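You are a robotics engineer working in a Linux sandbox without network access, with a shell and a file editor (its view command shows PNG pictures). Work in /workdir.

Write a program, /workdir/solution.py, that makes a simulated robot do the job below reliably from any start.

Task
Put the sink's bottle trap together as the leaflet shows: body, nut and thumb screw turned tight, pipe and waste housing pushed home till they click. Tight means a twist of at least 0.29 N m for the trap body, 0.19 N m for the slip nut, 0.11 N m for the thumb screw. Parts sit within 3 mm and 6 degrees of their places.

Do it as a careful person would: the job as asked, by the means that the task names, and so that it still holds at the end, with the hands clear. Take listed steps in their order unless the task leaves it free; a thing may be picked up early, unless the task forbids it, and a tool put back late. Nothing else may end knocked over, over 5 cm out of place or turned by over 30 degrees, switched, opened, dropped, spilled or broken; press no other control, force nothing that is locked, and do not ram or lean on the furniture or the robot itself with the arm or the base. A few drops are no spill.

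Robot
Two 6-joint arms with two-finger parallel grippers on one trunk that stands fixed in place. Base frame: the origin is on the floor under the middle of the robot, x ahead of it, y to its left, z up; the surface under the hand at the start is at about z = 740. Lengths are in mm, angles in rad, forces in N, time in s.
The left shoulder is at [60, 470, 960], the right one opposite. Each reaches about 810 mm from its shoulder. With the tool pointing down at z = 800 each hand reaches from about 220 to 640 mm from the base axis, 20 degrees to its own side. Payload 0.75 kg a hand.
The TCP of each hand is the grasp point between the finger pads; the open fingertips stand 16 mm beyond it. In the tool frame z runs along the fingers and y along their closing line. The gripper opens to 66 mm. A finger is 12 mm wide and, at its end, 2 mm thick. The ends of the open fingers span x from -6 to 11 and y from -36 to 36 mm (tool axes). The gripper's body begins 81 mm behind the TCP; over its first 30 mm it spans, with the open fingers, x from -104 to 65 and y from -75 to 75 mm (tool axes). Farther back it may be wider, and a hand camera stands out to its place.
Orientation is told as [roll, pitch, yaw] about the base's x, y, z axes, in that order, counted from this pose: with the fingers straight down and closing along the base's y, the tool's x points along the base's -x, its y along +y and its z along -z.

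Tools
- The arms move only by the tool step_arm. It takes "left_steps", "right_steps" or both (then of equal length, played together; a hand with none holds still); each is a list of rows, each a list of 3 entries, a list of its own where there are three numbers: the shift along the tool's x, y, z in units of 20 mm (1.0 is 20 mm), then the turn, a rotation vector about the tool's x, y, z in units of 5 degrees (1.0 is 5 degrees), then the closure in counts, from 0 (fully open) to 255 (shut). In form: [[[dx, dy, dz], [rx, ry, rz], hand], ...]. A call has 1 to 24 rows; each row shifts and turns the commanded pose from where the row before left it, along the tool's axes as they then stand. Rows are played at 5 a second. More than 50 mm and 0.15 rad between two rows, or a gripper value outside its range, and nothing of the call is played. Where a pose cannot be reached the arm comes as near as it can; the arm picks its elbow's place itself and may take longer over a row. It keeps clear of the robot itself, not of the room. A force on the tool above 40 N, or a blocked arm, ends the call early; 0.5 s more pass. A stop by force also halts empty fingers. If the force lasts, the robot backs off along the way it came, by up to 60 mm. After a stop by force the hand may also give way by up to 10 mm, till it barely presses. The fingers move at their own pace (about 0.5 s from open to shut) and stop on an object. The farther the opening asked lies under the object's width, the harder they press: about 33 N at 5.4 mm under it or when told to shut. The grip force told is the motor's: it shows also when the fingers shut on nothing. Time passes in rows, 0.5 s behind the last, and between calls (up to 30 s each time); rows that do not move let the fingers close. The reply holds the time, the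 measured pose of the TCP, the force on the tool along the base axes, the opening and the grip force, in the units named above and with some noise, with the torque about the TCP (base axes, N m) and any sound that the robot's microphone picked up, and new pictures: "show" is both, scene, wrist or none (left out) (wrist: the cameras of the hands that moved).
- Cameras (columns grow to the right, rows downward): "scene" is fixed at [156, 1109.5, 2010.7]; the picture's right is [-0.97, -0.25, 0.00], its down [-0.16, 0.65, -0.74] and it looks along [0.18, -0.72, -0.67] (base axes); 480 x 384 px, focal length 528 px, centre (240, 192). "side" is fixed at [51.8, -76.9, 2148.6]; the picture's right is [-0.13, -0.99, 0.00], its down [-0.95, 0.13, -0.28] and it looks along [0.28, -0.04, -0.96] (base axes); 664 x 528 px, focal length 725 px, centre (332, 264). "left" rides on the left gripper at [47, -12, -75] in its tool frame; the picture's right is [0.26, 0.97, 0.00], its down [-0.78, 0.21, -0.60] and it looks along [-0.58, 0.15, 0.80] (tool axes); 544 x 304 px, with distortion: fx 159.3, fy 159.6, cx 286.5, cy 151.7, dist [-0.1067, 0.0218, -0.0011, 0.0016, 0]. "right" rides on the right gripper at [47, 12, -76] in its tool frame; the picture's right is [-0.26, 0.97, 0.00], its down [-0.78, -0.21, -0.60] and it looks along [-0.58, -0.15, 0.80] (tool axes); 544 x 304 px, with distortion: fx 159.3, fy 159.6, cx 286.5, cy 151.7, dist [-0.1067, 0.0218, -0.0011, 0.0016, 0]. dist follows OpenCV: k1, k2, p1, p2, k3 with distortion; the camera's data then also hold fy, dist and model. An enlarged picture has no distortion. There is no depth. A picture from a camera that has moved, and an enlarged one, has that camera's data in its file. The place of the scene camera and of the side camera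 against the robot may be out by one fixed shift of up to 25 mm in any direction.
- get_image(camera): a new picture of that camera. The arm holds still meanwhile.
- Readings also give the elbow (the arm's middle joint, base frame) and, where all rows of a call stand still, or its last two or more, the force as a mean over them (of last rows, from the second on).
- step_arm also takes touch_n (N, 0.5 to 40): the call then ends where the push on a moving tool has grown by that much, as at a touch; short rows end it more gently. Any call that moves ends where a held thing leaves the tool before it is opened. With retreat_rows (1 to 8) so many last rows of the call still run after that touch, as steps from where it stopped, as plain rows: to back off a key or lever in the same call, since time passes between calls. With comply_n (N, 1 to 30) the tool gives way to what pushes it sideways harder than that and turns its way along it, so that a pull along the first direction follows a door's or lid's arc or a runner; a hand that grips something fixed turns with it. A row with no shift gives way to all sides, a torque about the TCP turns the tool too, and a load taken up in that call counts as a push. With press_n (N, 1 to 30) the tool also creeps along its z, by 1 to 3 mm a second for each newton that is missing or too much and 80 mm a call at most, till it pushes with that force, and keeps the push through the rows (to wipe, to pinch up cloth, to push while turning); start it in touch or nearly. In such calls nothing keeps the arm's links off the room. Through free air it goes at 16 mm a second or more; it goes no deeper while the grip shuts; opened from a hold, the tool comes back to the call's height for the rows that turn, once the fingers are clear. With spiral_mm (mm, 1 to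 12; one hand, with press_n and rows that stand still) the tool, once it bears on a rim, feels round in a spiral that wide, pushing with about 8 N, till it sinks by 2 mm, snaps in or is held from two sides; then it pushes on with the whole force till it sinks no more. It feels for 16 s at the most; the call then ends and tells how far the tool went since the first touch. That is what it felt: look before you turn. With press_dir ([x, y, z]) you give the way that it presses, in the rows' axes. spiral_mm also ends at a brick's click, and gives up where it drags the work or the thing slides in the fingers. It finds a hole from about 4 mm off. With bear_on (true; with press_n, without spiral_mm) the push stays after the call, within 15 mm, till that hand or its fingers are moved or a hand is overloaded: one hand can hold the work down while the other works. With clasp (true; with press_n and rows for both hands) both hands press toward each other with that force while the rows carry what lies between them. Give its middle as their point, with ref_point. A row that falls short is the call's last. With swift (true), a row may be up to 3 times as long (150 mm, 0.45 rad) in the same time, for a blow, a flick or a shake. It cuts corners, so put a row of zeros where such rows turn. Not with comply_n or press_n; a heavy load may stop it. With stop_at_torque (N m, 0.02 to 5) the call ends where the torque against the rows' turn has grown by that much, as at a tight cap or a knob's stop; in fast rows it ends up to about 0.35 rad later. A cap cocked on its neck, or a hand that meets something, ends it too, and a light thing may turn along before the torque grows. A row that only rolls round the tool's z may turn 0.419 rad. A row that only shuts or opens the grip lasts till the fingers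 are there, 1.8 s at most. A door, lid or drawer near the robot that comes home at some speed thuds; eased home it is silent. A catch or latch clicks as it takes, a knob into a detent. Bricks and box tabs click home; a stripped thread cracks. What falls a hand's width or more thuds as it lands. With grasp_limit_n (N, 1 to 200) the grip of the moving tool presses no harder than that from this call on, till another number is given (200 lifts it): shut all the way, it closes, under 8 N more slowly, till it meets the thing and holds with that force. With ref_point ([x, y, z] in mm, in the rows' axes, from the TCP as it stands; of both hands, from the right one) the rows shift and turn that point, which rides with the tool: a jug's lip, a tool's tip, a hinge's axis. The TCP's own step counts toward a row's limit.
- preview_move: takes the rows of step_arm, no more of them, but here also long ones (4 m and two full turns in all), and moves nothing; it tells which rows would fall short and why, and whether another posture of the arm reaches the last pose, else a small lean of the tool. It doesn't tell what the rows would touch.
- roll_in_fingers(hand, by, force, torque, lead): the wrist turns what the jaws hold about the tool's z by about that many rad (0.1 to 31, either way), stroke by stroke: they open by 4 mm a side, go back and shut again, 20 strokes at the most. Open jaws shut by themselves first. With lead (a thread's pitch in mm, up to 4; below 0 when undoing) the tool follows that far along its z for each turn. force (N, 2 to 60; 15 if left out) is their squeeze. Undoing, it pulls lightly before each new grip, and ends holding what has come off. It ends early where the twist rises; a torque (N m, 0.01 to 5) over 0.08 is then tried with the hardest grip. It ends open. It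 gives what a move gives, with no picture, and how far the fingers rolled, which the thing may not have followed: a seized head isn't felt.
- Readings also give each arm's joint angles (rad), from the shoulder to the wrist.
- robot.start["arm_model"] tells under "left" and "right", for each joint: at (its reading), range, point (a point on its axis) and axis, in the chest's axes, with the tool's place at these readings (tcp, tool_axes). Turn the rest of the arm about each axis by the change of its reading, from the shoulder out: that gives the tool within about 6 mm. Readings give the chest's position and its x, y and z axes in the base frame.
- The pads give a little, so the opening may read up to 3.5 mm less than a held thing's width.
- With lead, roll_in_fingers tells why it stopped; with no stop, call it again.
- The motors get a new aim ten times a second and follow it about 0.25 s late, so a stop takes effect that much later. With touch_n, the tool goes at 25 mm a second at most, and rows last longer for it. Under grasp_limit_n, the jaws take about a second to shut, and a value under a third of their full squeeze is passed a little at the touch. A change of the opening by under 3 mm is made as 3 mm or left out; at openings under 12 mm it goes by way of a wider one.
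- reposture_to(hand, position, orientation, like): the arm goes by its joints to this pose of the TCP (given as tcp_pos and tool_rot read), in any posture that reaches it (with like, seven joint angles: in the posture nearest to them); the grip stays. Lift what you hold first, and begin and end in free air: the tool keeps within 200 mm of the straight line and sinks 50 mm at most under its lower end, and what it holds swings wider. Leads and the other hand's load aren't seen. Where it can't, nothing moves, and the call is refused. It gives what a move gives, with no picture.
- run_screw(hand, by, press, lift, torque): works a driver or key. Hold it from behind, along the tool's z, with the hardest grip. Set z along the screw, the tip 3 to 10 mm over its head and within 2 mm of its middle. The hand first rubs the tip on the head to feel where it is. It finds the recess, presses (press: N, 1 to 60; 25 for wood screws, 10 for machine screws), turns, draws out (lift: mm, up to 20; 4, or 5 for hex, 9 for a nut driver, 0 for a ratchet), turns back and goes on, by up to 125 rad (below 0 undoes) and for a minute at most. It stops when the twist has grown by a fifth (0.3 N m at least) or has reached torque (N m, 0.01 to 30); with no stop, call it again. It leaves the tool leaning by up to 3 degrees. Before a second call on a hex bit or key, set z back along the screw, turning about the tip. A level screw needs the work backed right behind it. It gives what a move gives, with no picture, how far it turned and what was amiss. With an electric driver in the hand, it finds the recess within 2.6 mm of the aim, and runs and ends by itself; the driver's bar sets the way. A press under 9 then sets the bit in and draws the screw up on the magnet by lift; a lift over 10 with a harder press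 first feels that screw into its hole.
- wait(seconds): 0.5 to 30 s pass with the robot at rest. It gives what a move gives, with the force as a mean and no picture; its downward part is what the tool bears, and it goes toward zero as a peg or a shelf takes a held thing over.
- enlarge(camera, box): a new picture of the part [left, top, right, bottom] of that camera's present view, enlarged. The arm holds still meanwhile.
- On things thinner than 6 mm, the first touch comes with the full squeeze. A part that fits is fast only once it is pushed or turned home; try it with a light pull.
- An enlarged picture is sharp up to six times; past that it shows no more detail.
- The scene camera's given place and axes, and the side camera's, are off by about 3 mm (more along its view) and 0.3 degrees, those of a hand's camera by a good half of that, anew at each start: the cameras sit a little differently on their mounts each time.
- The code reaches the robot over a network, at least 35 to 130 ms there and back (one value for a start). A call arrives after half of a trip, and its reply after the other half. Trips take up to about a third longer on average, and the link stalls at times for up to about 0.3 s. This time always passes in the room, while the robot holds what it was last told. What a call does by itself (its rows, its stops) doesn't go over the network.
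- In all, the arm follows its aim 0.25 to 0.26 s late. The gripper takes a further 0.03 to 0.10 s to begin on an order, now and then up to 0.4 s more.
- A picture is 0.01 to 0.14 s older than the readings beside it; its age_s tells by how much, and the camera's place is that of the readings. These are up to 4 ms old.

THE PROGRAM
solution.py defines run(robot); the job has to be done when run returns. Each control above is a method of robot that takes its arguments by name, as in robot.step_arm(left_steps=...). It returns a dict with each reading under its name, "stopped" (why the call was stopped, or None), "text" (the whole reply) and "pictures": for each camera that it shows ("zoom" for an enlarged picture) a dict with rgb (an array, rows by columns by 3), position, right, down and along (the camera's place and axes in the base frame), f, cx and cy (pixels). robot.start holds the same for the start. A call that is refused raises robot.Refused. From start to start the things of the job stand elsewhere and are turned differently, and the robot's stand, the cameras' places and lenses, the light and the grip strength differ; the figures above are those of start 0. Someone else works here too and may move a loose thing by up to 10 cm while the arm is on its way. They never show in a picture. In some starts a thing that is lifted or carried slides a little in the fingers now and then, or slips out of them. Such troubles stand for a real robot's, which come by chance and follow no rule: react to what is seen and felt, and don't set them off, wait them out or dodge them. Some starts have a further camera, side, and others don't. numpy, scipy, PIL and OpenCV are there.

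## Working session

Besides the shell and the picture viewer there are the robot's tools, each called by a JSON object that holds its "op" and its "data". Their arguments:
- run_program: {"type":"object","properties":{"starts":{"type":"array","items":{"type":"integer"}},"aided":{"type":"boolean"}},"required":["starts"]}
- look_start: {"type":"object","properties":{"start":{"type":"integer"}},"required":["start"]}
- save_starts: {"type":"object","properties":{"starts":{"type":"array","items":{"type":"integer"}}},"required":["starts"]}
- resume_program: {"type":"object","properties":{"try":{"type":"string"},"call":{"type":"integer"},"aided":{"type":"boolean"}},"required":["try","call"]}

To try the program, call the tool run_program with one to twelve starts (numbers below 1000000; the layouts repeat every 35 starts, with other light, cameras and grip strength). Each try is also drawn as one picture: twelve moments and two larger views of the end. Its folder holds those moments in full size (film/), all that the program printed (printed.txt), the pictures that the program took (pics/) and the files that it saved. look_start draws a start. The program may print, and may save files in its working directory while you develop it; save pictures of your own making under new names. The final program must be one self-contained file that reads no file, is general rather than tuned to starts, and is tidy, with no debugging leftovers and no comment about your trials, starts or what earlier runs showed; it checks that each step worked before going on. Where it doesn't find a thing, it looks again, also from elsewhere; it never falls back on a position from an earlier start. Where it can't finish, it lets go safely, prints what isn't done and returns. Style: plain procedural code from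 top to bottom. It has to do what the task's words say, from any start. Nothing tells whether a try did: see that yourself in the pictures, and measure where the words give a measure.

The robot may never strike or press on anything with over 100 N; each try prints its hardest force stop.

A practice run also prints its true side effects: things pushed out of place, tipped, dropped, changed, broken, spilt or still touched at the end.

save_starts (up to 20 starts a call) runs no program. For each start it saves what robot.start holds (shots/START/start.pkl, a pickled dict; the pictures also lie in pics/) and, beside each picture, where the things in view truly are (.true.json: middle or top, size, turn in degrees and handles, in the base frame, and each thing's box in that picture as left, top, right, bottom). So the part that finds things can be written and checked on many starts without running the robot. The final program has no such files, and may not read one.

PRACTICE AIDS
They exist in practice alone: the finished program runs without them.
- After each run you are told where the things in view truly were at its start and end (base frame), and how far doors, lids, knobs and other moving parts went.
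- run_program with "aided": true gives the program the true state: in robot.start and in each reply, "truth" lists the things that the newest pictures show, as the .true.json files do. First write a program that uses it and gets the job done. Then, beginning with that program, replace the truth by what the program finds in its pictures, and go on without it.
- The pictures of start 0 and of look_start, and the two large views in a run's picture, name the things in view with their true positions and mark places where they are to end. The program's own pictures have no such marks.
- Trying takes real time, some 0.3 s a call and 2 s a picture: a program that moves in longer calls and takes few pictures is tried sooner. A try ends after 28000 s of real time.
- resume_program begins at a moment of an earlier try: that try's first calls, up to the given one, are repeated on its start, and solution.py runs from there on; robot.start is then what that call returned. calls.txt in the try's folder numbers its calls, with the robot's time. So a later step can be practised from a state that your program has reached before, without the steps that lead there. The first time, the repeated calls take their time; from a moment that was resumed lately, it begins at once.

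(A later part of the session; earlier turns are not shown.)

```bash
cd /workdir && cat src/7_steps.py
```

```text
# ---------------------------------------------------------------- putting the trap together

# The height of each part's foot over the bowl's when it is home, in the leaflet's order.
SEATS = {"seal": 30, "body": 33, "washer": 108.8, "nut": 99, "pipe": 73, "housing": 144, "gasket": 180.5,
         "strainer": 174.5, "screw": 162.5}
# A part whose foot has come lower than this has found its way in.
MOUTHS = {"body": 44.5, "nut": 109.8, "pipe": 112, "housing": 154, "strainer": 181.5, "screw": 171}
# The thread's pitch, the twist that makes it tight, the heights at which the helper may hold the stack against
# that twist, and how far the stack may be lifted for it.
THREADS = {"body": Record(lead=3, torque=.29, holds=[13.5], lifts=range(50, 121, 10)),
           "nut": Record(lead=3, torque=.19, holds=[54, 60, 66, 72], lifts=[0]),
           "screw": Record(lead=1, torque=.11, holds=[149], lifts=[0])}
# The height of the shoulder by which a part is pushed home, and the part's width above that.
SHOULDERS = {"pipe": (71, 32), "housing": (36, 42.4)}
AXIAL = [0.0]
SLANTED = np.radians([0, 15, -15, 30, -30, 45, -45, 55, -55, 65, -65])
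ANY_WAY = np.radians(range(-165, 181, 15))
WRIST_END = 2.85
SIDE_PAD = FINGERTIPS - 9 * Z


def upright(name):
    pose = pose_of(state.things[name])
    return frame(swing(pose[:3, 2], Z) @ pose[:3, :3], pose[:3, 3])


def stack_pose():
    """The upright pose of the bowl with all that is on it so far."""
    return upright("bowl")


def stand_on_board(spread):
    """Starts a new belief that the stack stands level on the board, about where it was last believed."""
    pose = stack_pose()
    state.things["bowl"] = new_thing("bowl", shift((BOARD_TOP - pose[2, 3]) * Z) @ pose, [spread, spread, .7, .008, .008, .1])


def spot_cost(hand, name, spot):
    """How ill a spot suits for this hand to leave a part there for the worker."""
    near_stack = max(0, 135 - norm((spot - state.site)[:2]))
    awkward = max(0, reach(WORKER, spot) - 490, 330 - reach(WORKER, spot), reach(hand, spot) - 570)
    return (awkward / 70) ** 2 + near_stack / 50 + norm(spot - middle_of(state.things[name])) / 1000


def taking_cost(name, pose, pitches):
    """How hard it would be for the worker to take the part if it lay at this pose."""
    thing, state.things[name] = state.things[name], new_thing(name, pose, NUDGED)
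    cost = cheapest(usable_grips(WORKER, name, pitches)).cost
    state.things[name] = thing
    return cost


def plan_relay(name, lying_cost):
    """The cheapest way for either hand to leave a part, upright if it can, where the worker takes it easily."""
    plans = []
    for hand, rest in itertools.product(HANDS, [rest for rest in RESTS[name] if not rest or 80 < rest < 95]):
        spots = free_spots(name, lambda spot: spot_cost(hand, name, spot) + (lying_cost if rest else 0))
        pitches = SLANTED if rest else AXIAL
        plans.append(plan_move(hand, name, ANY_WAY, spots, np.radians(rest), lambda pose: taking_cost(name, pose, pitches)))
    return cheapest(plans)


def foot_on(name, base):
    return (inv(pose_of(state.things[base])) @ pose_of(state.things[name]))[:3, 3]


def on_top_of(name, base="bowl"):
    if name == base or name not in state.things or base not in state.things:
        return False
    foot = foot_on(name, base)
    return norm(foot[:2]) < 10 and foot[2] < state.shapes[base].height + 6


def prepare(name, pitches, goals, lean=0.0, then=lambda pose: 0):
    """Moves or turns a part till the worker can set it on one of these goals, and gives the plan for that."""
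    for moves in range(7):
        if on_peg(name):
            grip = cheapest(grip for hand in HANDS for grip in usable_grips(hand, name, SLANTED))
            if grip.cost == np.inf:
                break
            unseat(grip.hand, name, grip)
            continue
        plan = plan_move(WORKER, name, pitches, goals, lean, then)
        if plan.cost < np.inf and strain(WORKER, pose_of(state.things[name]) @ plan.grip.pose) < .75 + .2 * moves:
            return plan
        relay = plan_relay(name, 0 if name == "pipe" else 3.5 + 6 * moves)
        if relay.cost < np.inf:
            move_part(name, relay)
        elif plan.cost < np.inf:
            return plan
        else:
            break
    raise Trouble(f"the {name} cannot be taken")


def fetch(name, base="bowl"):
    """Has the worker take a part so that it can stand it on another. The screw is stood in the block for that."""
    if name == "screw" and base == "bowl" and pose_of(state.things[name])[2, 2] < .97:
        fetch(name, "block")
        bring_over(name, "block")
        insert(name, 2, 13, "block")
        let_go(WORKER)
        back_off(WORKER)
    pitches = SLANTED if name == "pipe" or base == "block" else AXIAL
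    top = apply(upright(base), Z * (state.shapes[base].height + (10 if name in RINGS else -2)))
    pick(WORKER, name, prepare(name, pitches, [(top, 0)]).grip)


def sight_both(name, base, spread=None):
    """Looks at the held part, and at as much of the one under it as shows."""
    view = picture_with(WORKER, [name, base])
    if not sight(view, name, held_spread(WORKER)):
        check_held(WORKER, name)
    sight(view, base, spread)


def peek_at(base, tool):
    """Looks at a standing part from over this pose of the tool, but from one side, where the load does not hide it."""
    for aside, height in ((50, HOVER), (50, 45), (25, HOVER), (25, 45), (0, HOVER), (0, LOW_HOVER)):
        pose = shift(height * Z - aside * unit(tool[:3, 0] * [1, 1, 0])) @ tool
        if strain(WORKER, pose) < np.inf and clearance(WORKER, joints_for(WORKER, pose), spare=movable(WORKER)) > 12:
            travel(WORKER, joints_for(WORKER, pose))
            return check(WORKER, base, SHOVED)


def bring_over(name, base="bowl", wrist=0.0):
    """Holds the part over a standing one, on its axis, with the wrist's roll near this value."""
    held = own_pose(state.things[name])
    options = []
    for yaw in np.arange(24) * PI / 12:
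        place = frame(rot(Z * yaw), Z * (state.shapes[base].height - 8))
        tool = shift(upright(base)[:3, 3]) @ place @ inv(held)
        cost = room_for(WORKER, tool, state.grip[WORKER].opening, base)
        if cost < np.inf:
            cost += (.3 if wrist else .05) * abs(joints_for(WORKER, tool)[5] - wrist)
            options.append(Record(cost=cost, place=place, tool=tool))
    if not options:
        raise Trouble(f"the {name} cannot be brought to its place")
    place = cheapest(options).place
    peek_at(base, cheapest(options).tool)
    come_over(WORKER, shift(upright(base)[:3, 3]) @ place @ inv(held))
    sight_both(name, base)
    straighten(WORKER, shift(upright(base)[:3, 3]) @ place @ inv(own_pose(state.things[name])))


def lower(name, height, base="bowl", bear=4, aside=0 * X):
    """Steers the held part's foot down a standing one's axis toward this height."""
    steer(WORKER, own_pose(state.things[name])[:3, 3], apply(pose_of(state.things[base]), Z * height + aside), bear=bear,
          narrow=max(12, state.shapes[base].height + 6 - height))


def insert(name, height, inside, base="bowl"):
    """Lowers the held part toward a height. While it stops higher than `inside`, it is lifted and tried again."""
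    for aside in [0 * X] * 3 + [1.1 * heading(turn * PI / 2) for turn in range(4)]:
        lower(name, height, base, aside=aside)
        foot = foot_on(name, base)
        if foot[2] < inside and norm(foot[:2]) < 3.5:
            return
        ease_off(WORKER)
        back_off(WORKER, 40)
        slide(WORKER, -12 * Z)
        sight_both(name, base, SHOVED)
    raise Trouble(f"the {name} does not go in")


def seat_of(name):
    """Looks at a part left on the stack, from above and from the side: its pose in the bowl's frame."""
    stand_on_board(2)
    seat = stack_pose() @ shift(Z * SEATS[name])
    state.things[name] = new_thing(name, shift(seat[:3, 3] - upright(name)[:3, 3]) @ upright(name), SETTLED)
    for wish in ((0, .35, 0), (.9, .9, 1.5)):
        face(WORKER, middle_of(state.things[name]) - .25 * SEATS[name] * Z, wish, 150 + .4 * SEATS[name])
        view = picture_with(WORKER, [name, "bowl"], 3)
        sight(view, "bowl", None if wish[0] else SHOVED)
        guesses = askew(stack_pose() @ shift(Z * (SEATS[name] + 4)), .18, 1) if name in RINGS and not wish[0] else []
        if not sight(view, name, SETTLED, guesses):
            raise Lost(name)
    return inv(stack_pose()) @ pose_of(state.things[name])


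def reach_over(name, point, yaw, opening):
    """Brings the empty fingertips, closing across this yaw, to a point told from the foot of the stack."""
    tools = [frame(pointing(turn), stack_pose()[:3, 3] + point) @ shift(-FINGERTIPS) for turn in (yaw, yaw + PI)]
    state.opening[WORKER] = opening
    come_over(WORKER, min(tools, key=lambda tool: room_for(WORKER, tool, opening, name, "bowl")))
    check(WORKER, "bowl", SHOVED)
    steer(WORKER, FINGERTIPS, stack_pose()[:3, 3] + point)


def coax(name, seat):
    """Pinches the low side of a washer that rides on the rim of its recess flush with the equally wide bore below."""
    way = unit((20 * pose_of(state.things[name])[:3, 2] - stack_pose()[:3, :3] @ seat[:3, 3]) * [1, 1, 0])
    reach_over(name, 18.5 * way + (SEATS[name] - 2) * Z, np.arctan2(way[1], way[0]) + PI / 2, 30)
    set_fingers(WORKER, 13, 3)
    set_fingers(WORKER, 3, 2)
    set_fingers(WORKER, 30)
    back_off(WORKER)
    state.opening[WORKER] = OPEN
    pause(WORKER)


def press_down(name, seat, opening, force):
    """Presses a part home with both fingertips: on its high side, unless that is still up at the rim."""
    lean = pose_of(state.things[name])[:3, 2]
    yaw = np.arctan2(lean[1], lean[0]) + (0 if angle(lean, Z) > .15 else PI / 2)
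    reach_over(name, Z * (seat[2, 3] + state.shapes[name].height + 1), yaw, opening)
    press(WORKER, force)
    set_fingers(WORKER, OPEN)
    back_off(WORKER)


def centre(name, seat):
    """Shuts the fingers lightly round a part and the equally wide rim under it, along the line on which it is off."""
    offset = stack_pose()[:3, :3] @ seat[:3, 3]
    reach_over(name, Z * (SEATS[name] - 5), np.arctan2(offset[1], offset[0]) + PI / 2, OPEN)
    set_fingers(WORKER, 50, 3)
    set_fingers(WORKER, OPEN)
    back_off(WORKER)


def add_to_stack(name):
    """From now on the part counts as a piece of the bowl. The inner edges of those under it are in the dark."""
    seat = frame((inv(stack_pose()) @ upright(name))[:3, :3], Z * SEATS[name])
    pieces = [(profile.copy(), pose) for profile, pose in state.shapes["bowl"].pieces]
    for profile, pose in pieces:
        if name not in RINGS and pose[2, 2] > .5:
            profile[profile[:, 1].argmax() + 1:, 2] = 0
    pieces += [(profile, seat @ pose) for profile, pose in state.things.pop(name).shape.pieces]
    state.shapes["bowl"] = make_shape(pieces)
    stand_on_board(1)


def sweep_gap(joints, centre):
    """The room between the helper at these joints and the worker's open hand rolling about an upright axis."""
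    balls, radii = arm_balls(HELPER, joints, OPEN)
    hand = np.vstack([np.pad(np.vstack(finger_points(OPEN)), ((0, 0), (0, 1))), GRIPPER_BALLS])
    out, up = norm((balls - centre)[:, :2], axis=1), (balls - centre)[:, 2]
    gaps = np.hypot(out[:, None] - norm(hand[:, :2], axis=1), up[:, None] + hand[:, 2])
    return (gaps - radii[:, None] - hand[:, 3]).min()


def side_grip(name, pose, spare=()):
    """The helper's easiest level grip round the stack at this pose, clear of the worker as it screws a part on."""
    stack, options = new_thing("bowl", pose, NUDGED), []
    spare = ["arm", "bowl", name, *spare]
    _, hold, _, bite, _ = HOLDS[name][0]
    work = apply(pose, Z * (SEATS[name] + hold - bite + FINGERTIPS[2]))
    for lift in THREADS[name].lifts:
        for height, turn, tilt in itertools.product(THREADS[name].holds, np.radians(range(-60, 31, 10)), (1.3, 1.4, 1.5, 1.57)):
            point = apply(pose, Z * height)
            tool = frame(pointing(bearing(HELPER, point) + turn, tilt), point) @ shift(-SIDE_PAD)
            way_in = [tool @ shift(-back * Z) for back in (0, 15, 30, 55, 80)]
            path = [joints_for(HELPER, shift(lift * Z) @ step) for step in way_in]
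            if all(joints is not None and joints[2] > .6 for joints in path):
                gap = min(distance_to(stack, apply(step, np.vstack(finger_points(OPEN)))).min() for step in way_in)
                room = min([clearance(HELPER, joints, OPEN, spare, True) for joints in path]
                           + [sweep_gap(path[0], work + lift * Z) + 3])
                if gap > 4 and room > 6:
                    options.append(Record(tool=shift(lift * Z) @ tool, height=height, lift=lift, opening=OPEN,
                                          cost=.3 * abs(path[0][3]) + 5 / room + 3 / gap + height / 200))
        if options:
            break
    return cheapest(options)


def steady(name):
    """The helper takes hold of the stack, so that it cannot turn with this part. The worker may lift it for that."""
    grip = side_grip(name, stack_pose())
    if grip.cost == np.inf:
        raise Trouble("the other hand cannot get at the trap")
    if grip.lift:
        attach("bowl", WORKER, SLID)
        back_off(WORKER, grip.lift + 2)
    way, state.opening[HELPER] = grip.tool[:3, 2], OPEN
    travel(HELPER, joints_for(HELPER, shift(25 * Z - 100 * way) @ grip.tool))
    state.grip[HELPER] = grip
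    slide(HELPER, 25 * way - 20 * Z)
    for short in (50, 0):
        check(HELPER, "bowl", SLID if grip.lift else NUDGED)
        creep(HELPER, SIDE_PAD, apply(pose_of(state.things["bowl"]), Z * grip.height) - short * way, 8)
    set_fingers(HELPER, 20, 3)
    set_fingers(HELPER, 20)
    attach("bowl", None, [2, 2, 2, .02, .02, .05])


def stand_back():
    if state.grip[HELPER]:
        way = tool_pose(HELPER)[:3, 2]
        set_fingers(HELPER, OPEN)
        state.grip[HELPER] = None
        slide(HELPER, -70 * way)
        slide(HELPER, 25 * Z - 30 * way)


def regrip(name, wrist):
    """Opens the worker's fingers round a part on its thread, rolls the wrist to this angle and grips again."""
    grip = state.grip[WORKER]
    let_go(WORKER)
    roll(WORKER, wrist, .4)
    state.drag += (abs(twist_on(WORKER)) - state.drag) / 4
    check(WORKER, name, SETTLED)
    target = apply(pose_of(state.things[name]) @ grip.pose, grip.pad)
    miss = target - apply(tool_pose(WORKER), grip.pad)
    if miss[2] > 2.5:
        take_weight(WORKER)
    elif miss[2] < -2.5:
        steer(WORKER, grip.pad, target)
    if norm(miss[:2]) > 3:
        creep(WORKER, grip.pad, target, 2, Z)
    set_fingers(WORKER, grip.width - 7, 3)
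    set_fingers(WORKER, grip.width - 12)
    state.grip[WORKER] = grip
    attach(name, WORKER, SLID)


def twist_on(hand):
    return state.reply[hand + "_moment"][2]


def stroke(lead, torque):
    """Turns the held part as far as the wrist goes. Tells whether it came tight."""
    bear_down(WORKER, 3 - push_on(WORKER))
    if roll(WORKER, WRIST_END - .2, .07, lead, stop_at_torque=.1):
        return False
    for end in state.joints[WORKER][5] + .03 * np.arange(1, 10):
        roll(WORKER, min(end, 3), .07)
        if twist_on(WORKER) > torque + state.drag + .12:
            return True
    return False


def stand_stack():
    """The worker lowers the stack till it stands on the board."""
    foot = pose_of(state.things["bowl"])[:3, 3]
    steer(WORKER, own_pose(state.things["bowl"])[:3, 3], np.r_[foot[:2], BOARD_TOP - 3], bear=3)


def take_back(name):
    """Takes the stack from the helper and stands it on the board, its outlet out of the helper's way."""
    home = stack_pose()
    home[2, 3] = BOARD_TOP
    later = side_grip("nut", home, [name, "washer"])
    way, outlet = (later if later.cost < np.inf else state.grip[HELPER]).tool[:3, 2], pose_of(state.things[name])[:3, 0]
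    turn = np.arctan2(np.cross(way, outlet)[2], way @ outlet)
    regrip(name, -turn / 2)
    attach("bowl", WORKER, SLID)
    stand_back()
    roll(WORKER, turn / 2, .14)
    stand_stack()
```

```bash
cd /workdir && cat src/8_run.py; echo ------; cat dev/full.py; echo -----; cat dev/dbg.py
```

```text
# ---------------------------------------------------------------- the steps

LATE_PARTS = ("pipe", "housing", "gasket", "strainer", "screw")


def crowding(name, spot):
    """How much a stack on this spot would be in the way of the hand that takes a part."""
    room = norm((middle_of(state.things[name]) - spot)[:2])
    return (max(0, (135 if name in LATE_PARTS else 115) - room) / 28) ** 2


def site_cost(spot):
    """How ill a spot suits for building the trap: it must be in reach of both arms and clear of the other parts."""
    awkward = max(0, reach(WORKER, spot) - 440, reach(HELPER, spot) - 715, 330 - spot[0])
    return (awkward / 30) ** 2 + 3 * crowding("block", spot) + sum(min(crowding(name, spot), 1.5) for name in SEATS)


def clear_site():
    """Moves the parts away that lie too near to where the trap will stand."""
    for name in SEATS:
        if crowding(name, state.site) > 1.5:
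            rest = np.radians(RESTS[name][0])
            spots = free_spots(name, lambda spot: spot_cost(WORKER, name, spot) + 3 * (norm(spot - state.site) < 125))
            move_part(name, prepare(name, ANY_WAY, spots, rest, lambda pose: taking_cost(name, pose, SLANTED if rest else AXIAL)))


def place_bowl(name):
    """Stands the bowl where both arms can work on it."""
    pose = pose_of(state.things[name])
    spots = [(spot, cost + .5) for spot, cost in free_spots(name, site_cost, SEATS)[:8]]
    if angle(pose[:3, 2], Z) < .05 and abs(pose[2, 3] - BOARD_TOP) < 4:
        spots.append((pose[:3, 3], site_cost(pose[:3, 3])))
    state.site = min(spots, key=lambda spot: spot[1] + min(9, side_grip("nut", shift(spot[0]), SEATS).cost))[0]
    clear_site()
    if norm(state.site - pose[:3, 3]) > 1:
        move_part(name, prepare(name, SLANTED, [(state.site, 0)]))


def is_home(name, seat, slack=1.0):
    return angle(seat[:3, 2], Z) < .04 * slack and norm(seat[:2, 3]) < 1.4 * slack and seat[2, 3] < SEATS[name] + 1.4 * slack


def put_on(name):
    """Lets a part go as far down on the stack as the fingers can take it."""
    fetch(name)
    bring_over(name)
    if name in MOUTHS:
        insert(name, max(SEATS[name], MOUTHS[name] - 19), MOUTHS[name])
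    else:
        overhang = FINGERTIPS[2] - own_pose(state.things[name])[2, 3]
        lower(name, SEATS[name] - 3 if name == "washer" else state.shapes["bowl"].height + 1.5 + max(0, overhang), bear=2.5)
    let_go(WORKER)
    back_off(WORKER)


def lay_in(name):
    """Puts a ring or the strainer in its place and sees that it lies flat."""
    if not on_top_of(name):
        put_on(name)
    for slack in np.linspace(1, 1.3, 5) * (1 if name in ("seal", "washer") else 1.3):
        seat = seat_of(name)
        if is_home(name, seat, slack):
            return
        if not on_top_of(name):
            break
        if name == "washer":
            coax(name, seat)
        elif name == "seal":
            press_down(name, seat, 51.5, 30)
        elif name == "gasket" and angle(seat[:3, 2], Z) > .06:
            press_down(name, seat, 48, 12)
        else:
            centre(name, seat)
    raise Trouble(f"the {name} does not lie in its place")


def push_home(name):
    """Puts the pipe or the housing on and pushes it down till it clicks."""
    if not on_top_of(name):
        put_on(name)
    height, width = SHOULDERS[name]
    for force in (34, 37, 37):
        seat = seat_of(name)
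        if "snap" in state.heard and is_home(name, seat, 2):
            return
        reach_over(name, Z * (seat[2, 3] + height + 1), bearing(WORKER, stack_pose()[:3, 3]), width + 12)
        set_fingers(WORKER, width - 7, 3)
        press(WORKER, force)
        set_fingers(WORKER, OPEN)
        back_off(WORKER)
    raise Trouble(f"the {name} does not click home")


def screw_on(name):
    """Starts a part on its thread and turns it, stroke by stroke, till it is tight."""
    thread = THREADS[name]
    if on_top_of(name):
        found = usable_grips(WORKER, name, AXIAL)
        if not found:
            raise Trouble(f"the {name} cannot be taken")
        take(WORKER, name, found[0])
        regrip(name, -WRIST_END)
    else:
        fetch(name)
        bring_over(name, wrist=-2.6)
    if 0 in thread.lifts:
        steady(name)
        sight_both(name, "bowl")
    insert(name, SEATS[name], MOUTHS[name])
    bear_down(WORKER, 10 - push_on(WORKER))
    roll(WORKER, WRIST_END, .14, thread.lead, stop_at_torque=.25)
    bear_down(WORKER, -push_on(WORKER))
    if not state.grip[HELPER]:
        steady(name)
    for _ in range(12):
        regrip(name, -WRIST_END)
        if stroke(thread.lead, thread.torque):
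            break
    else:
        raise Trouble(f"the {name} does not come tight")
    if state.grip[HELPER].lift:
        take_back(name)
    let_go(WORKER)
    back_off(WORKER)
    stand_back()
    if not is_home(name, seat_of(name), 2):
        raise Trouble(f"the {name} is tight before it is home")


STEPS = {"bowl": place_bowl, "seal": lay_in, "body": screw_on, "washer": lay_in, "nut": screw_on, "pipe": push_home,
         "housing": push_home, "gasket": lay_in, "strainer": lay_in, "screw": screw_on}


# ---------------------------------------------------------------- when a step goes wrong

def lay_down(hand):
    """Lowers what the fingers hold, however they hold it, onto a free spot till it touches, and lets go."""
    thing = held_by(hand)
    drop = max(FINGERTIPS[2], apply(own_pose(thing), thing.shape.hull)[:, 2].max())
    for spot, _ in free_spots(thing.name, lambda spot: abs(reach(hand, spot) - 430) / 100):
        tool = frame(pointing(bearing(hand, spot)), spot + drop * Z)
        if room_for(hand, tool, OPEN, thing.name) < np.inf:
            come_over(hand, tool)
            steer(hand, FINGERTIPS, spot + 2 * Z, bear=3)
            break
    let_go(hand)
    back_off(hand)
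    pose = pose_of(state.things[thing.name])
    state.things[thing.name] = new_thing(thing.name, shift(Z * (BOARD_TOP - apply(pose, thing.shape.hull)[:, 2].min())) @ pose, SETTLED)


def clear_stack():
    """Takes both hands off the stack. The helper keeps it only if it holds it up."""
    held = [thing.name for thing in state.things.values() if thing.hand == WORKER]
    helper = None if held_by(HELPER) else state.grip[HELPER]
    bears = helper and helper.lift and state.opening[HELPER] < OPEN
    if len(held) > 1 and not bears:
        stand_back()
        stand_stack()
    if any(map(on_top_of, held)):
        let_go(WORKER)
    if clearance(WORKER, state.joints[WORKER], spare=["arm"]) < 10:
        back_off(WORKER)
    if helper and not bears:
        stand_back()


def seen_in_hand(hand, name):
    try:
        check_held(hand, name)
    except Lost:
        return False
    return True


def recover(trouble, keep):
    """Brings the hands into free air and finds out where things are. A held part is laid down unless it is to be kept."""
    lost = [trouble.name] if isinstance(trouble, Lost) else []
    clear_stack()
    for hand in HANDS:
        thing = held_by(hand)
        if thing and state.width[hand] < state.opening[hand] + .7:
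            let_go(hand)
            lost.append(thing.name)
        elif thing and not (keep and seen_in_hand(hand, thing.name)):
            lay_down(hand)
            lost.append(thing.name)
    for name in dict.fromkeys(lost):
        if name in state.things and not state.things[name].hand:
            guesses = []
            if name in SEATS and "bowl" in state.things and norm(foot_on(name, "bowl")[:2]) < 25:
                seat = shift(apply(stack_pose(), Z * (SEATS[name] + 3)) - upright(name)[:3, 3]) @ upright(name)
                state.things[name], guesses = new_thing(name, seat, SETTLED), askew(seat, .2, 2)
            find_again(name, guesses)
    search([name for name in STEPS if name == "bowl" or name not in state.done])


def carry_out(name):
    """Does one step of the leaflet, with several tries."""
    state.heard, trouble = "", None
    for attempt in range(7):
        try:
            if trouble:
                recover(trouble, attempt % 2)
            STEPS[name](name)
            break
        except Trouble as caught:
            trouble = caught
            print(f"At the {name}: {trouble}.")
    else:
        raise trouble
    if name in SEATS:
        add_to_stack(name)
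    state.done.append(name)


def leave():
    """Lets go of everything safely and takes the hands away."""
    for hand in HANDS[::-1]:
        try:
            clear_stack()
            if held_by(hand):
                lay_down(hand)
            park(hand)
        except Trouble as trouble:
            print(f"While leaving: {trouble}.")


def run(robot):
    start_up(robot)
    try:
        survey()
        for name in STEPS:
            carry_out(name)
    except Trouble as trouble:
        print(f"Gave up, as {trouble}. Not fitted:", ", ".join(name for name in SEATS if name not in state.done))
    leave()
------

-----
# ======== dev only
import pickle, time, os, traceback, sys
DEV_LINE=sys._getframe().f_lineno
np.set_printoptions(linewidth=200, suppress=True, precision=2)
TRUE_NAMES={'trap bowl':'bowl','bowl seal':'seal','pipe washer':'washer','waste gasket':'gasket','slip nut':'nut','inlet pipe':'pipe','waste housing':'housing','waste strainer':'strainer','thumb screw':'screw','trap body':'body','trap board':'board','trap leaflet':'leaflet'}
VIEWS=[]; LOG=[]; TRUTH={}; CALLS=[0]; NOISY=[-9]
def say(*a):
    with open('o.txt','a') as f: print(*a,file=f)
class Spy:
    def __init__(s,robot): s.r=robot; s.start=robot.start; s.Refused=robot.Refused; s.eat(robot.start)
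    def eat(s,r):
        for t in r.get('truth') or []: TRUTH[TRUE_NAMES.get(t['name'],t['name'])]=t
    def __getattr__(s,n):
        def f(**k):
            CALLS[0]+=1
            r=getattr(s.r,n)(**k); s.eat(r)
            if n not in('enlarge','get_image'):
                x=[l for l in r['text'].split('\n') if not l.startswith(('right_','chest','left_','time','truth','stops so')) and 'joints allow' not in l]
                if x or r['stopped']:
                    if CALLS[0]>NOISY[0]+2 or r['stopped'] or 'heard' in r['text']: say('   !!',CALLS[0],*[l.replace('; the commanded pose is now the measured one','').replace(', approached as far as the arm can','') for l in x or [r['stopped']]])
                    NOISY[0]=CALLS[0]
                h=k.get('hand') or ('left' if 'left_steps' in k else 'right')
                note(r);state.aim[h]=PENDING[0];q=state.joints[h];c=read_joints(h,state.aim[h]);p=tool_pose(h)[:3,3];F=np.array(r[h+'_force']);b=bearing(h,p)
                LOG.append(dict(call=CALLS[0],hand=h,q=q,aim=state.aim[h],F=F,M=r[h+'_moment'],n=len(k.get(h+'_steps',[])),rows=k.get(h+'_steps'),stopped=r['stopped'],t=r['time']))
                with open('moves.txt','a') as g: print(CALLS[0],n[:4] if n!='step_arm' else '',h[0],len(k.get(h+'_steps',[])),f'r{reach(h,p):.1f} t{b*550:.1f} z{p[2]:.1f} F {F@heading(b):.0f} {F@heading(b+PI/2):.0f} {F[2]:.1f} Mz',r[h+'_moment'][2],'w',r[h+'_gripper_width'],r[h+'_grip_force'],f'q6 {q[5]:.2f} lag',*((q-c)*1e3).round().astype(int) if c is not None else '',*[f'{a}={b}' for a,b in k.items() if 'steps' not in a and n=='step_arm'],x or '',file=g)
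            return r
        return f
def _peek(r,h):
    q=np.array(r[h+'_joint angles'])[[0,1,3,4,5,6]];q[[0,3,5]]*=-SIDE[h];return q
PENDING=[None];_order=order
def order(hand,aim,control,/,**k): PENDING[0]=aim;return _order(hand,aim,control,**k)
_snapshot=snapshot
def snapshot(hand,box):
    v=_snapshot(hand,box); v.truth=dict(TRUTH); v.call=CALLS[0]; v.tag=[]; v.dots=[]; cv2.imwrite(f'v{v.call}.png',v.rgb[...,::-1])
    VIEWS.append(Record(**{k:x for k,x in vars(v).items() if k not in('rgb','maps')})); return v
def dump():
    pickle.dump(LOG,open('log.pkl','wb'))
    pickle.dump(dict(views=[{k:x for k,x in vars(v).items() if k!='maps'} for v in VIEWS],mount=state.mount,errors=state.errors,wood=state.wood,cov=state.errors_cov),open('views.pkl','wb'))
def outside(P,rad,cam=None):
    cam=cam or ('side' if 'side' in state.lens else 'scene');c=state.lens[cam];d=apply(inv(picture_pose(c)),P)
    u=c['f']*d[:2]/d[2]+[c['cx'],c['cy']];r=c['f']*rad/d[2]
    return state.robot.enlarge(camera=cam,box=[int(max(x,0)) for x in np.r_[u-r,u+r]])
def tr(n):
    t=TRUTH[n];return f"{n} {t['centre']} yaw {t['yaw']} tilt {t['tilt']} z {t['foot_top_z']}"
_edge_maps=edge_maps;_kept=[]
def edge_maps(view,scale):
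    if not any(v is view for v in _kept):
        _kept.append(view)
        if len(_kept)>2: _kept.pop(0).maps={}
    return _edge_maps(view,scale)
def _dots(view,shape,pose):
    try: view.__dict__.setdefault('dots',[]).append(project(view,clear_outline(view,shape,pose,1.5,())[0]).astype(np.float32))
    except Exception: pass
def desc(n):
    t=state.things[n];P=pose_of(t);s=f"{n} at {P[:3,3].round(1)} tilt {np.degrees(angle(P[:3,2],Z)):.1f}"
    if t.hand: O=own_pose(t);s+=f" in hand {O[:3,3].round(1)} axis {(O[:3,2]*57.3).round(1)}"
    return s
_match=match;LAST=[]
def match(view,thing,others=()):
    s=_match(view,thing,others);LAST.append(s);del LAST[:-30];return s
_sight=sight
def sight(view,name,spread=None,guesses=()):
    del LAST[:];old=state.things[name];ok=_sight(view,name,spread,guesses);LAST[1:]=sorted(LAST[1:],key=lambda s:s.support)[-1:];view.tag.append(name+('' if ok else '?'));t=state.things[name]
    _dots(view,t.shape,t.sightings[-1].pose if ok else LAST[-1].pose)
    say(f"#{view.call} {view.hand[0]} sight {'ok' if ok else 'FAIL'}{' new' if t is not old else ''}",' '.join(f's{s.support:.2f} h{s.share:.2f} x{s.surprise:.0f}' for s in LAST),desc(name));return ok
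_identify=identify
def identify(hand,place,names,*a):
    before=set(state.things);ok=_identify(hand,place,names,*a);say(f'#{CALLS[0]} identify',place.round(),set(state.things)-before or 'NOTHING');return ok
def checkpoint(tag):
    say(f'== checkpoint {tag} call {CALLS[0]} t {state.reply["time"]}')
    pickle.dump(({k:v for k,v in vars(state).items() if k not in('robot',)},CALLS[0],TRUTH),open(f'cp_{tag}.pkl','wb'))
def restore(robot):
    """Loads the checkpoint whose readings match this start, if any."""
    import glob
    if robot.start['time']==0: _start_up(Spy(robot));return False
    for f in sorted(glob.glob('/workdir/runs/*/cp_*.pkl'),reverse=True):
        o=open(os.path.dirname(f)+'/o.txt').read();tag=os.path.basename(f)[3:-4]
        t=[float(l.split()[-1]) for l in o.split('\n') if l.startswith(f'== checkpoint {tag} ')]
        if not t or abs(t[-1]-robot.start['time'])>40: continue
        d,c,T=pickle.load(open(f,'rb'))
        if all(norm(np.subtract(d['reply'][h+'_tcp_pos'],robot.start[h+'_tcp_pos']))<.9 for h in HANDS):
            vars(state).update(d);state.heard="";CALLS[0]=c;TRUTH.update(T);state.robot=Spy(robot);note(robot.start);say('restored',f);upgrade();return True
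    raise RuntimeError('no checkpoint %s %s'%(robot.start['time'],robot.start['left_tcp_pos']))
_steer=steer
def steer(hand,tip,target,*a,**k):
    c=CALLS[0];ok=_steer(hand,tip,target,*a,**k);m=apply(tool_pose(hand),tip)-target;q=state.joints[hand][0]
    say(f'#{CALLS[0]} {hand[0]} steer {CALLS[0]-c} steps {"ok" if ok else "HIT"} rad {m@heading(q):.1f} tan {m@heading(q+PI/2):.1f} z {m[2]:.1f} F {state.reply[hand+"_force"]} reach {reach(hand,target):.0f}');return ok
_pick=pick
def pick(hand,name,grip):
    T=pose_of(state.things[name])@grip.pose;say(f'#{CALLS[0]} PICK {name} {hand} w {grip.width} wall {grip.wall} tilt {np.degrees(angle(T[:3,2],-Z)):.0f} slant {T[2,1]:.2f} cost {grip.cost:.2f}')
    _pick(hand,name,grip);say('   width',state.width[hand],state.reply[hand+'_grip_force'])
def photo(hand,P,rad,tag):
    v=picture_of(hand,P,rad);v.tag.append(tag);return v
def turn_no(first):
    import glob
    return len([d for d in glob.glob('/workdir/runs/*/film.png') if int(d.split('/')[3][:3])>=first])
def inhand(hand,name,tag,z0=10):
    v=photo(hand,apply(tool_pose(hand),Z*z0),42,tag);best=None
    for z in (z0-4,z0,z0+4):
        for p in (-.5,-.25,0,.25,.5):
            s=_match(v,new_thing(name,frame(rot(Y*(PI+p)),[1,0,z])@shift(-SHAPES[name].middle),[2,1,3,.05,.12,.05],hand))
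            if best is None or s.support>best.support: best=s
    O=camera_mount(hand)@best.pose;return f's{best.support:.2f} mid {apply(O,SHAPES[name].middle).round(1)} ax {(O[:2,2]*57.3).round()}'
def S(seat): return f'seat {seat[:3,3].round(1)} tilt {np.degrees(angle(seat[:3,2],Z)):.1f} bowl {stack_pose()[:3,3].round(1)}'
def upgrade():
    state.holds=dict(HOLDS);state.heard=""
    if not isinstance(getattr(state,'grip',None),dict): g=getattr(state,'grip',None);state.grip={h:g if held_by(h) else None for h in HANDS}
_back_off=back_off
def back_off(hand,*a,**k):
    c=len(LOG);p=apply(tool_pose(hand),FINGERTIPS);w=approach_way(tool_pose(hand));_back_off(hand,*a,**k);q=state.joints[hand][0]
    D=np.array([apply(tool_pose(hand,l['q']),FINGERTIPS)-p for l in LOG[c:]]);D-=np.outer(D@w,w)
    if np.abs(D[:-1]).max()>2: say(f'#{CALLS[0]} back_off rad',(D@heading(q)).round(1),'tan',np.abs(D[:-1]@heading(q+PI/2)).max().round(1))
def cp(tag): pause('right');checkpoint(tag)
_stroke=stroke
def stroke(*a):
    c=len(LOG);ok=_stroke(*a);say(f'#{CALLS[0]} stroke',ok,f'drag {state.drag}',' '.join(f"{l['q'][5]:.2f}:{l['M'][2]:.2f}" for l in LOG[c:]),'w',state.width['right']);return ok
def T(*ns): state.robot.get_image(camera='scene');say('   T',*[tr(n) for n in ns])
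def resync(hand):
    for k in range(8):
        if not slide(hand,Z*(3 if k%4<2 else -3),touch_n=.5): return
    say('no resync')
_press=press
def press(hand,*a):
    c=len(LOG);p=tool_pose(hand)[:3,3];ok=_press(hand,*a);h=heading(state.joints[hand][0])
    say(f'#{CALLS[0]} press',ok,' '.join(f"{l['F'][2]:.0f}:{(tool_pose(hand,l['q'])[:3,3]-p)@h:.1f}/{tool_pose(hand,l['q'])[2,3]-p[2]:.1f}" for l in LOG[c:]));return ok

def tru(n): return tr(n) if n in TRUTH else n+' ?'
_recover=recover;NREC=[0]
def recover(trouble,keep):
    say(f'#{CALLS[0]} TROUBLE',trouble,'>'.join(f.name for f in traceback.extract_tb(trouble.__traceback__)[1:] if f.lineno<DEV_LINE))
    if TRUTH:
        for c in ('scene','side'):
            if c in state.lens: state.robot.get_image(camera=c)
        say('   T',*[tru(n) for n in {'bowl',getattr(trouble,'name','bowl'),list(STEPS)[len(state.done)]}])
    state.trouble=(getattr(trouble,'name',None),str(trouble));cp(f't{CALLS[0]}');state.trouble=None;dump();_recover(trouble,keep)
_seat_of=seat_of
def seat_of(name):
    s=_seat_of(name);say(f'#{CALLS[0]} SEAT',name,S(s));return s
_carry_out=carry_out
def carry_out(name):
    if name in state.done: return
    _carry_out(name);cp(name);dump()
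    if name==LAST_STEP: raise Trouble('enough')
_survey=survey
def survey():
    if not hasattr(state,'board'): _survey();cp('survey')
    elif getattr(state,'trouble',None):
        n,t=state.trouble;state.trouble=None;_recover(Lost(n) if n else Trouble(t),1)
_put_down=put_down
def put_down(hand,name,pose):
    say(f'#{CALLS[0]} PUT {name} at',pose[:3,3].round(),'lean',np.degrees(angle(pose[:3,2],Z)).round());_put_down(hand,name,pose)
_steady=steady
def steady(name):
    _steady(name);g=state.grip[HELPER];say(f'#{CALLS[0]} STEADY h {g.height} lift {g.lift} w {state.width[HELPER]}')
_start_up=start_up;_run=run;LAST_STEP=None
def start_up(robot): pass
def run(robot):
    try: restore(robot);_run(state.robot);say('END done',len(state.done),'t',state.reply['time'],'cpu',time.process_time().__round__())
    except Exception: say('EXC',traceback.format_exc()[-900:]);print('EXC')
    finally: dump()
```

```bash
cd /workdir && cat q.sh l.sh m.sh s.sh; ./q.sh 076_start16 380 720 | cut -c1-190
```

```text
#!/bin/bash
# q.sh run from to : terse log
cd /workdir; V="${V:-back_off|^   width|^==}" W=400 ./l.sh $1 $2 $3 | sed -E 's/ s[0-9.]+ h[0-9.]+ x[0-9]+( s[0-9.]+ h[0-9.]+ x[0-9]+)/\1/; s/ s0\./ s/; s/ h0\./ h/; s/ h1.00//; s/ x[0-9]( |$)/ /; s/ at \[/[/; s/ F \[.*, ([-0-9.]+)\] reach.*/ F\1/; s/ tilt /t/; s/ ok//; s/ yaw [-0-9.]+//g; s/\.0([],])/\1/g' | cut -c1-${W:-130}
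#!/bin/bash
# l.sh run from to : log lines between calls
cd /workdir; awk -v a=$2 -v b=$3 '{ if (match($0,/^#[0-9]+/)) c=substr($0,2,RLENGTH-1)+0; else if (match($0,/!! [0-9]+/)) c=substr($0,RSTART+3,RLENGTH-3)+0; if (c>=a && c<=b) print }' runs/$1/o.txt | grep -v -E "${V:-^$}" | sed -e 's/  */ /g; s/\[ /[/g; s/ \]/]/g; s/ sight//; s/ steps//' | cut -c1-${W:-150}
#!/bin/bash
cd /workdir; awk -v a=$2 -v b=$3 -v s=${4:-1} '$1>=a && $1<=b && (n++%s==0)' runs/$1/moves.txt | sed 's/  */ /g' | cut -c1-${W:-110}
#!/bin/bash
# s.sh [n newest runs]: troubles of each
cd /workdir; date +%H:%M
for R in $(ls -d runs/* | tail -${1:-1}); do echo "$R: $(grep '^== checkpoint' $R/o.txt | grep -v ' t[0-9]* call' | tail -1 | cut -d' ' -f3-) $(grep '^END' $R/o.txt)"; grep -E "${G:-TROUBLE|EXC|!!|   T }" $R/o.txt | head -${N:-8} | cut -c1-${W:-200}; done
#383 r new s80 h98 body[509.2 -16.1 781.]t91.0
#398 r steer 15 rad 0.2 tan -0.7 z 0.0 F2.1
#399 r s81 h97 body[509. -16. 781.1]t91.0
#408 r steer 9 rad -0.6 tan 1.4 z -0.2 F3.2
#419 r s82 h87 body[509. -18.1 840.1]t91.3 in hand [-3.1 -0.8 2.7] axis [49.5 -0.3 28.8]
#419 PUT body[495. -249. 780.] lean 91.0
#426 r s82 h86 body[495.8 -250.7 818.2]t91.2 in hand [-3.1 -0.8 2.8] axis [49.6 -0.2 28.7]
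#437 r steer 11 HIT rad -0.1 tan 0.9 z 1.7 F5.3
#449 r s81 body[490.7 -249.6 781.1]t90.8
#449 PICK body right w 46.2 wall 0t31 slant 0.00 cost 0.76
#453 r s78 body[490.6 -249.5 780.5]t90.9
#460 r steer 7 rad -1.5 tan 0.6 z 0.4 F3.1
#461 r s78 h95 body[490.7 -249.5 780.5]t90.9
#469 r steer 8 rad 0.1 tan 0.5 z -0.2 F2.7
#480 r s75 h68 body[492. -249. 847.]t91.2 in hand [-61.1 0.4 43.7] axis [49.5 -0.8 -28.8]
#480 PUT body[481. -212. 752.] lean 0.0
#486 r s78 h69 body[481.7 -210.4 793.7]t0.1 in hand [-61. 0.4 43.8] axis [49.5 -0.8 -28.9]
#498 r steer 12 HIT rad 1.3 tan 2.3 z 6.5 F6.6
#510 r s79 body[470.7 -204.7 752.5]t0.1
#510 PICK body right w 46.2 wall 0t0 slant 0.00 cost 0.14
#514 r s81 body[470.4 -204.7 752.2]t0.2
#522 r steer 8 rad 0.2 tan 0.7 z -0.9 F2.7
#523 r s81 body[470.4 -204.7 752.3]t0.2
#530 r steer 7 rad 1.2 tan 0.0 z 0.1 F2.8
#540 r s80 h87 body[472.5 -205.4 819.]t0.3 in hand [-0.1 -1.3 79.2] axis [0. 0.3 -57.3]
#543 r s81 h56 bowl[339.2 -213.4 751.9]t0.6
#547 r s81 h87 body[338.8 -214.8 831.9]t0.2 in hand [-0.1 -1.1 79.2] axis [-0. 0.2 -57.3]
#547 r FAIL s52 h06 bowl[339.2 -213.4 751.9]t0.5
#554 r steer 7 HIT rad 1.8 tan -0.3 z 9.2 F11.1
#569 l s73 h84 bowl[344.2 -212.3 804.9]t1.1 in hand [-1.4 -1.7 119.1] axis [1. -0.3 -57.3]
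#574 l s66 h82 bowl[344.4 -212.4 805.6]t1.1 in hand [-1.8 -1.8 119.] axis [0.9 -0.2 -57.3]
#582 STEADY h 13.5 lift 50 w 51.0
#586 r s82 h97 body[344.7 -213.5 845.8]t1.3
#597 stroke False drag 0.09 -2.84:0.06 -1.18:0.16 0.48:0.14 2.15:0.15 2.63:0.13 w 43.9
#601 r s80 h98 body[342.1 -214.7 842.]t0.8
#610 stroke False drag 0.09 -2.85:0.04 -1.19:0.16 0.48:0.15 2.15:0.17 2.63:0.17 w 45.2
#614 r s81 h84 body[340.9 -214.4 836.8]t0.9
 !! 620 stopped in row 4 (right hand): the torque grew by the amount asked
#622 stroke True drag 0.0925 -2.85:0.05 -1.19:0.13 0.48:0.20 0.61:-0.38 0.61:0.18 0.63:0.63 w 45.0
#626 r s78 body[337.4 -215.8 833.7]t1.7
#629 r steer 3 rad 1.4 tan 0.5 z -0.5 F1.3
#647 r steer 10 HIT rad 4.6 tan 0.3 z 10.7 F9.6
#661 r FAIL s43 h14 x10 bowl[349.1 -210. 752.]t0.0
#661 r s71 h91 x11 body[337.6 -210.8 785.9]t0.4
#663 r FAIL s49 h39 bowl[349.1 -210. 752.]t0.0
#663 r new s77 body[337.4 -212.2 785.8]t0.2
#663 SEAT body seat [11.9 -1.5 33.8]t0.2 bowl [349.1 -210. 752.]
#663 TROUBLE the body is tight before it is home screw_on
 T body [341, -218, 824]t0 z [785, 863] bowl [338, -207, 773] tilt 0 z [752, 795]
#666 PICK body right w 46.2 wall 0t0 slant -0.00 cost 0.16
#670 r s79 h99 body[337.2 -211.6 785.3]t0.3
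#677 r steer 7 rad -0.4 tan 0.9 z 0.3 F3.0
#678 r s79 h99 body[337.1 -211.5 785.3]t0.3
#686 r steer 8 rad -0.1 tan -0.3 z -0.5 F2.6
#695 r s78 h88 body[337.2 -212.2 849.]t0.1 in hand [-1.2 -0.7 79.6] axis [0.6 0. -57.3]
#697 r FAIL s27 h91 bowl[349.1 -210. 752.]t0.0
#698 r FAIL s26 h91 bowl[349.1 -210. 752.]t0.0
#698 TROUBLE the bowl is not where it was screw_on>bring_over>peek_at>check
 T body [307, -207, 887]t1 z [847, 926] bowl [304, -219, 836] tilt 1 z [814, 858]
#709 r steer 3 HIT rad 3.4 tan -0.7 z 94.5 F13.9
#720 r FAIL s32 bowl[349.1 -210. 752.]t0.0
```

```bash
cd /workdir && ./m.sh 076_start16 484 510; ./q.sh 076_start16 300 380 | tail -8; echo; ./m.sh 076_start8 655 680
```

```text
484 r 3 r494.6 t296.7 z870.9 F -1 1 1.9 Mz -0.01 w 44.7 31.2 q6 1.02 lag 9 4 -11 16 10 -3 
485 r 3 r494.0 t295.8 z868.2 F 2 0 1.4 Mz -0.01 w 44.7 30.1 q6 1.02 lag 13 5 -15 15 13 -1 
487 r 5 r488.1 t295.0 z862.4 F -7 3 -0.2 Mz -0.11 w 44.6 30.6 q6 1.00 lag 11 8 1 15 10 -12 
488 r 1 r491.5 t293.5 z856.6 F -7 3 1.6 Mz 0.02 w 44.6 30.8 q6 1.00 lag 10 4 -2 13 14 -5 
489 r 1 r493.5 t292.4 z848.6 F -6 2 1.9 Mz 0.03 w 44.6 30.6 q6 1.00 lag 9 5 -4 11 13 2 
490 r 1 r494.8 t291.5 z842.5 F -3 0 2.5 Mz 0.07 w 44.6 30.5 q6 0.98 lag 7 -2 -3 8 7 1 
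491 r 5 r491.8 t292.9 z837.5 F -8 3 0.9 Mz -0.03 w 44.6 30.1 q6 0.96 lag 4 5 2 12 3 -11 
492 r 1 r491.9 t293.0 z837.6 F -6 2 1.3 Mz 0.01 w 44.6 30.9 q6 0.97 lag 1 5 2 11 5 -11 
493 r 1 r492.1 t293.6 z837.6 F -6 1 1.2 Mz 0.09 w 44.6 31.1 q6 0.97 lag 0 5 0 8 7 -10 
494 r 1 r492.4 t294.9 z837.5 F -3 1 -0.1 Mz 0.21 w 44.6 31.0 q6 0.97 lag 1 5 0 8 7 -11 
495 r 1 r492.9 t295.0 z835.2 F -8 3 2.4 Mz 0.14 w 44.6 30.4 q6 0.97 lag 1 0 4 9 8 -7 
496 r 1 r493.4 t294.9 z832.2 F -9 1 3.0 Mz 0.08 w 44.6 30.5 q6 0.97 lag 2 -1 5 10 7 -2 
497 r 1 r494.4 t294.7 z832.4 F -9 2 4.8 Mz 0.02 w 44.7 30.8 q6 0.97 lag 3 -5 4 12 9 1 
498 r 1 r495.6 t295.1 z832.2 F -10 2 6.6 Mz 0.0 w 44.7 30.7 q6 0.97 lag 5 -4 -3 15 16 5 
499 r 1 r492.0 t298.6 z831.9 F -6 2 5.4 Mz -0.11 w 44.7 30.8 q6 0.97 lag -6 0 -11 27 7 -4 
500 r 1 r488.5 t309.8 z831.8 F -1 -0 1.5 Mz -0.07 w 44.7 31.2 q6 0.97 lag -1 4 -15 19 6 -3 
501 r 3 r488.0 t310.2 z831.7 F -1 -1 2.1 Mz -0.15 w 64.7 0.1 q6 0.97 lag 0 4 -15 17 8 -3 grasp_limit_n=200 
502 r 1 r487.3 t310.3 z831.5 F 6 -3 -3.5 Mz -0.08 w 64.7 0.0 q6 0.97 lag 0 19 -17 15 6 -3 
503 r 1 r486.6 t310.9 z831.9 F 8 -3 -3.9 Mz -0.13 w 64.7 0.1 q6 0.97 lag 0 23 -16 14 9 -2 
504 r 1 r486.4 t311.3 z832.2 F 8 -3 -5.5 Mz 0.1 w 64.7 0.1 q6 0.97 lag 1 25 -12 14 6 -2 
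505 r 1 r487.0 t311.3 z835.8 F 7 -3 -5.3 Mz -0.09 w 64.7 0.0 q6 0.97 lag 1 26 -8 17 1 -7 
506 r 1 r486.2 t311.7 z839.9 F 3 -2 -4.9 Mz -0.13 w 64.7 0.0 q6 0.98 lag 2 26 -3 17 3 -10 
507 r 1 r486.6 t311.7 z843.1 F 0 0 -4.7 Mz -0.12 w 64.7 0.0 q6 0.99 lag 3 27 4 18 3 -14 
508 r 1 r488.5 t310.7 z846.5 F 0 0 -5.0 Mz -0.07 w 64.7 0.1 q6 1.00 lag 4 25 4 18 4 -10 
509 r 5 r492.2 t309.4 z896.1 F -1 -1 -4.0 Mz -0.06 w 64.7 0.1 q6 1.10 lag 3 29 0 18 2 -10 
#350 r steer 10 rad -0.6 tan 0.5 z -0.6 F3.7
#367 press None 3:-0.2/-0.8 10:-0.3/-1.3 7:-3.0/-5.2 7:-4.2/-6.7 10:-4.3/-7.3 12:-4.3/-7.6 16:-4.2/-7.6 17:-4.0/-7.7 21:-3.9/-7.7 
#376 r s81 h81 bowl[340. -213. 752.1]t0.1
#376 r s83 h73 seal[339.6 -213.4 781.5]t0.5
#378 r s79 h94 bowl[339.9 -213. 752.4]t0.1
#378 r s83 h46 seal[339.4 -213.5 782.]t0.2
#378 SEAT seal seat [0.7 0.2 29.7]t0.2 bowl [339.9 -213. 752.4]
#379 PICK body right w 57 wall 0t29 slant 0.00 cost 1.29

655 r 3 r522.8 t299.1 z867.8 F -9 3 1.3 Mz 0.07 w 44.9 30.9 q6 1.07 lag 1 -6 18 12 6 -10 
656 r 5 r523.4 t298.7 z866.7 F -9 4 1.2 Mz -0.07 w 44.9 30.8 q6 1.07 lag 0 -7 19 11 0 -15 
657 r 5 r521.0 t299.2 z863.3 F -8 3 1.1 Mz -0.09 w 44.9 31.3 q6 1.06 lag -1 -4 22 10 0 -17 
658 r 1 r522.2 t298.6 z857.1 F -9 3 2.3 Mz 0.06 w 44.9 30.9 q6 1.06 lag -3 -8 22 8 4 -8 
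659 r 1 r523.4 t298.2 z850.0 F -8 3 2.0 Mz 0.11 w 44.9 31.0 q6 1.05 lag -4 -9 21 8 4 -4 
660 r 1 r524.0 t298.1 z842.8 F -5 2 2.6 Mz 0.11 w 44.9 30.7 q6 1.04 lag -6 -10 19 9 3 -6 
661 r 5 r523.2 t299.0 z839.7 F -10 3 1.7 Mz -0.12 w 44.9 31.3 q6 1.02 lag -7 -5 18 12 -1 -17 
662 r 1 r522.6 t299.1 z837.7 F -8 2 2.5 Mz 0.03 w 44.9 30.6 q6 1.02 lag -7 -9 19 10 4 -9 
663 r 1 r522.2 t299.2 z833.5 F -8 3 2.8 Mz 0.1 w 44.9 30.5 q6 1.02 lag -8 -10 21 9 3 -4 
664 r 1 r522.7 t298.9 z830.0 F -9 3 2.9 Mz 0.1 w 44.9 30.7 q6 1.02 lag -9 -8 23 9 2 -7 
665 r 1 r524.3 t299.4 z828.4 F -8 2 2.0 Mz 0.09 w 44.9 30.8 q6 1.02 lag -8 -6 18 9 4 -6 
666 r 1 r524.5 t299.6 z827.4 F -7 1 2.4 Mz 0.08 w 44.9 31.1 q6 1.01 lag -7 -7 18 10 2 -5 
667 r 1 r521.7 t301.2 z827.7 F -8 1 5.7 Mz -0.17 w 44.9 30.8 q6 1.01 lag -18 -8 4 20 4 -9 
668 r 1 r518.2 t310.8 z827.8 F 1 0 2.5 Mz -0.19 w 44.9 31.3 q6 1.01 lag -11 -3 1 19 4 -6 
669 r 3 r516.5 t311.7 z825.5 F 2 -1 0.9 Mz -0.1 w 63.7 0.1 q6 1.01 lag -10 -2 7 16 2 -9 grasp_limit_n=200 
670 r 1 r515.5 t312.6 z824.9 F 6 -4 -2.1 Mz -0.07 w 63.7 0.1 q6 1.01 lag -9 9 4 16 -2 -10 
671 r 1 r515.0 t312.7 z824.5 F 8 -3 -3.5 Mz -0.15 w 63.7 0.1 q6 1.01 lag -8 14 4 14 -2 -10 
672 r 1 r514.6 t312.8 z824.5 F 9 -5 -5.1 Mz -0.15 w 63.7 0.1 q6 1.01 lag -8 19 4 13 0 -10 
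673 r 1 r513.9 t313.2 z825.2 F 5 -2 -3.5 Mz -0.09 w 63.7 0.1 q6 1.01 lag -8 22 5 11 4 -9 
674 r 1 r513.9 t313.2 z829.0 F -0 0 -5.5 Mz -0.11 w 63.7 0.1 q6 1.03 lag -8 23 8 10 5 -5 
675 r 1 r515.6 t312.6 z834.0 F -1 -1 -4.7 Mz -0.09 w 63.7 0.0 q6 1.04 lag -7 20 12 11 3 -6 
676 r 1 r516.3 t312.3 z837.7 F -1 0 -4.2 Mz -0.1 w 63.7 0.2 q6 1.04 lag -7 21 15 11 2 -10 
677 r 1 r516.9 t312.1 z839.5 F -0 -0 -4.9 Mz -0.07 w 63.7 0.0 q6 1.05 lag -6 20 16 12 2 -10 
678 r 5 r520.7 t310.9 z890.1 F 0 -0 -4.8 Mz -0.09 w 63.7 0.1 q6 1.15 lag -6 22 12 12 3 -7 
680 r 22 r515.7 t315.9 z889.1 F -1 -1 -3.6 Mz -0.03 w 63.7 0.1 q6 -0.15 lag -12 12 14 12 -2 0 
```

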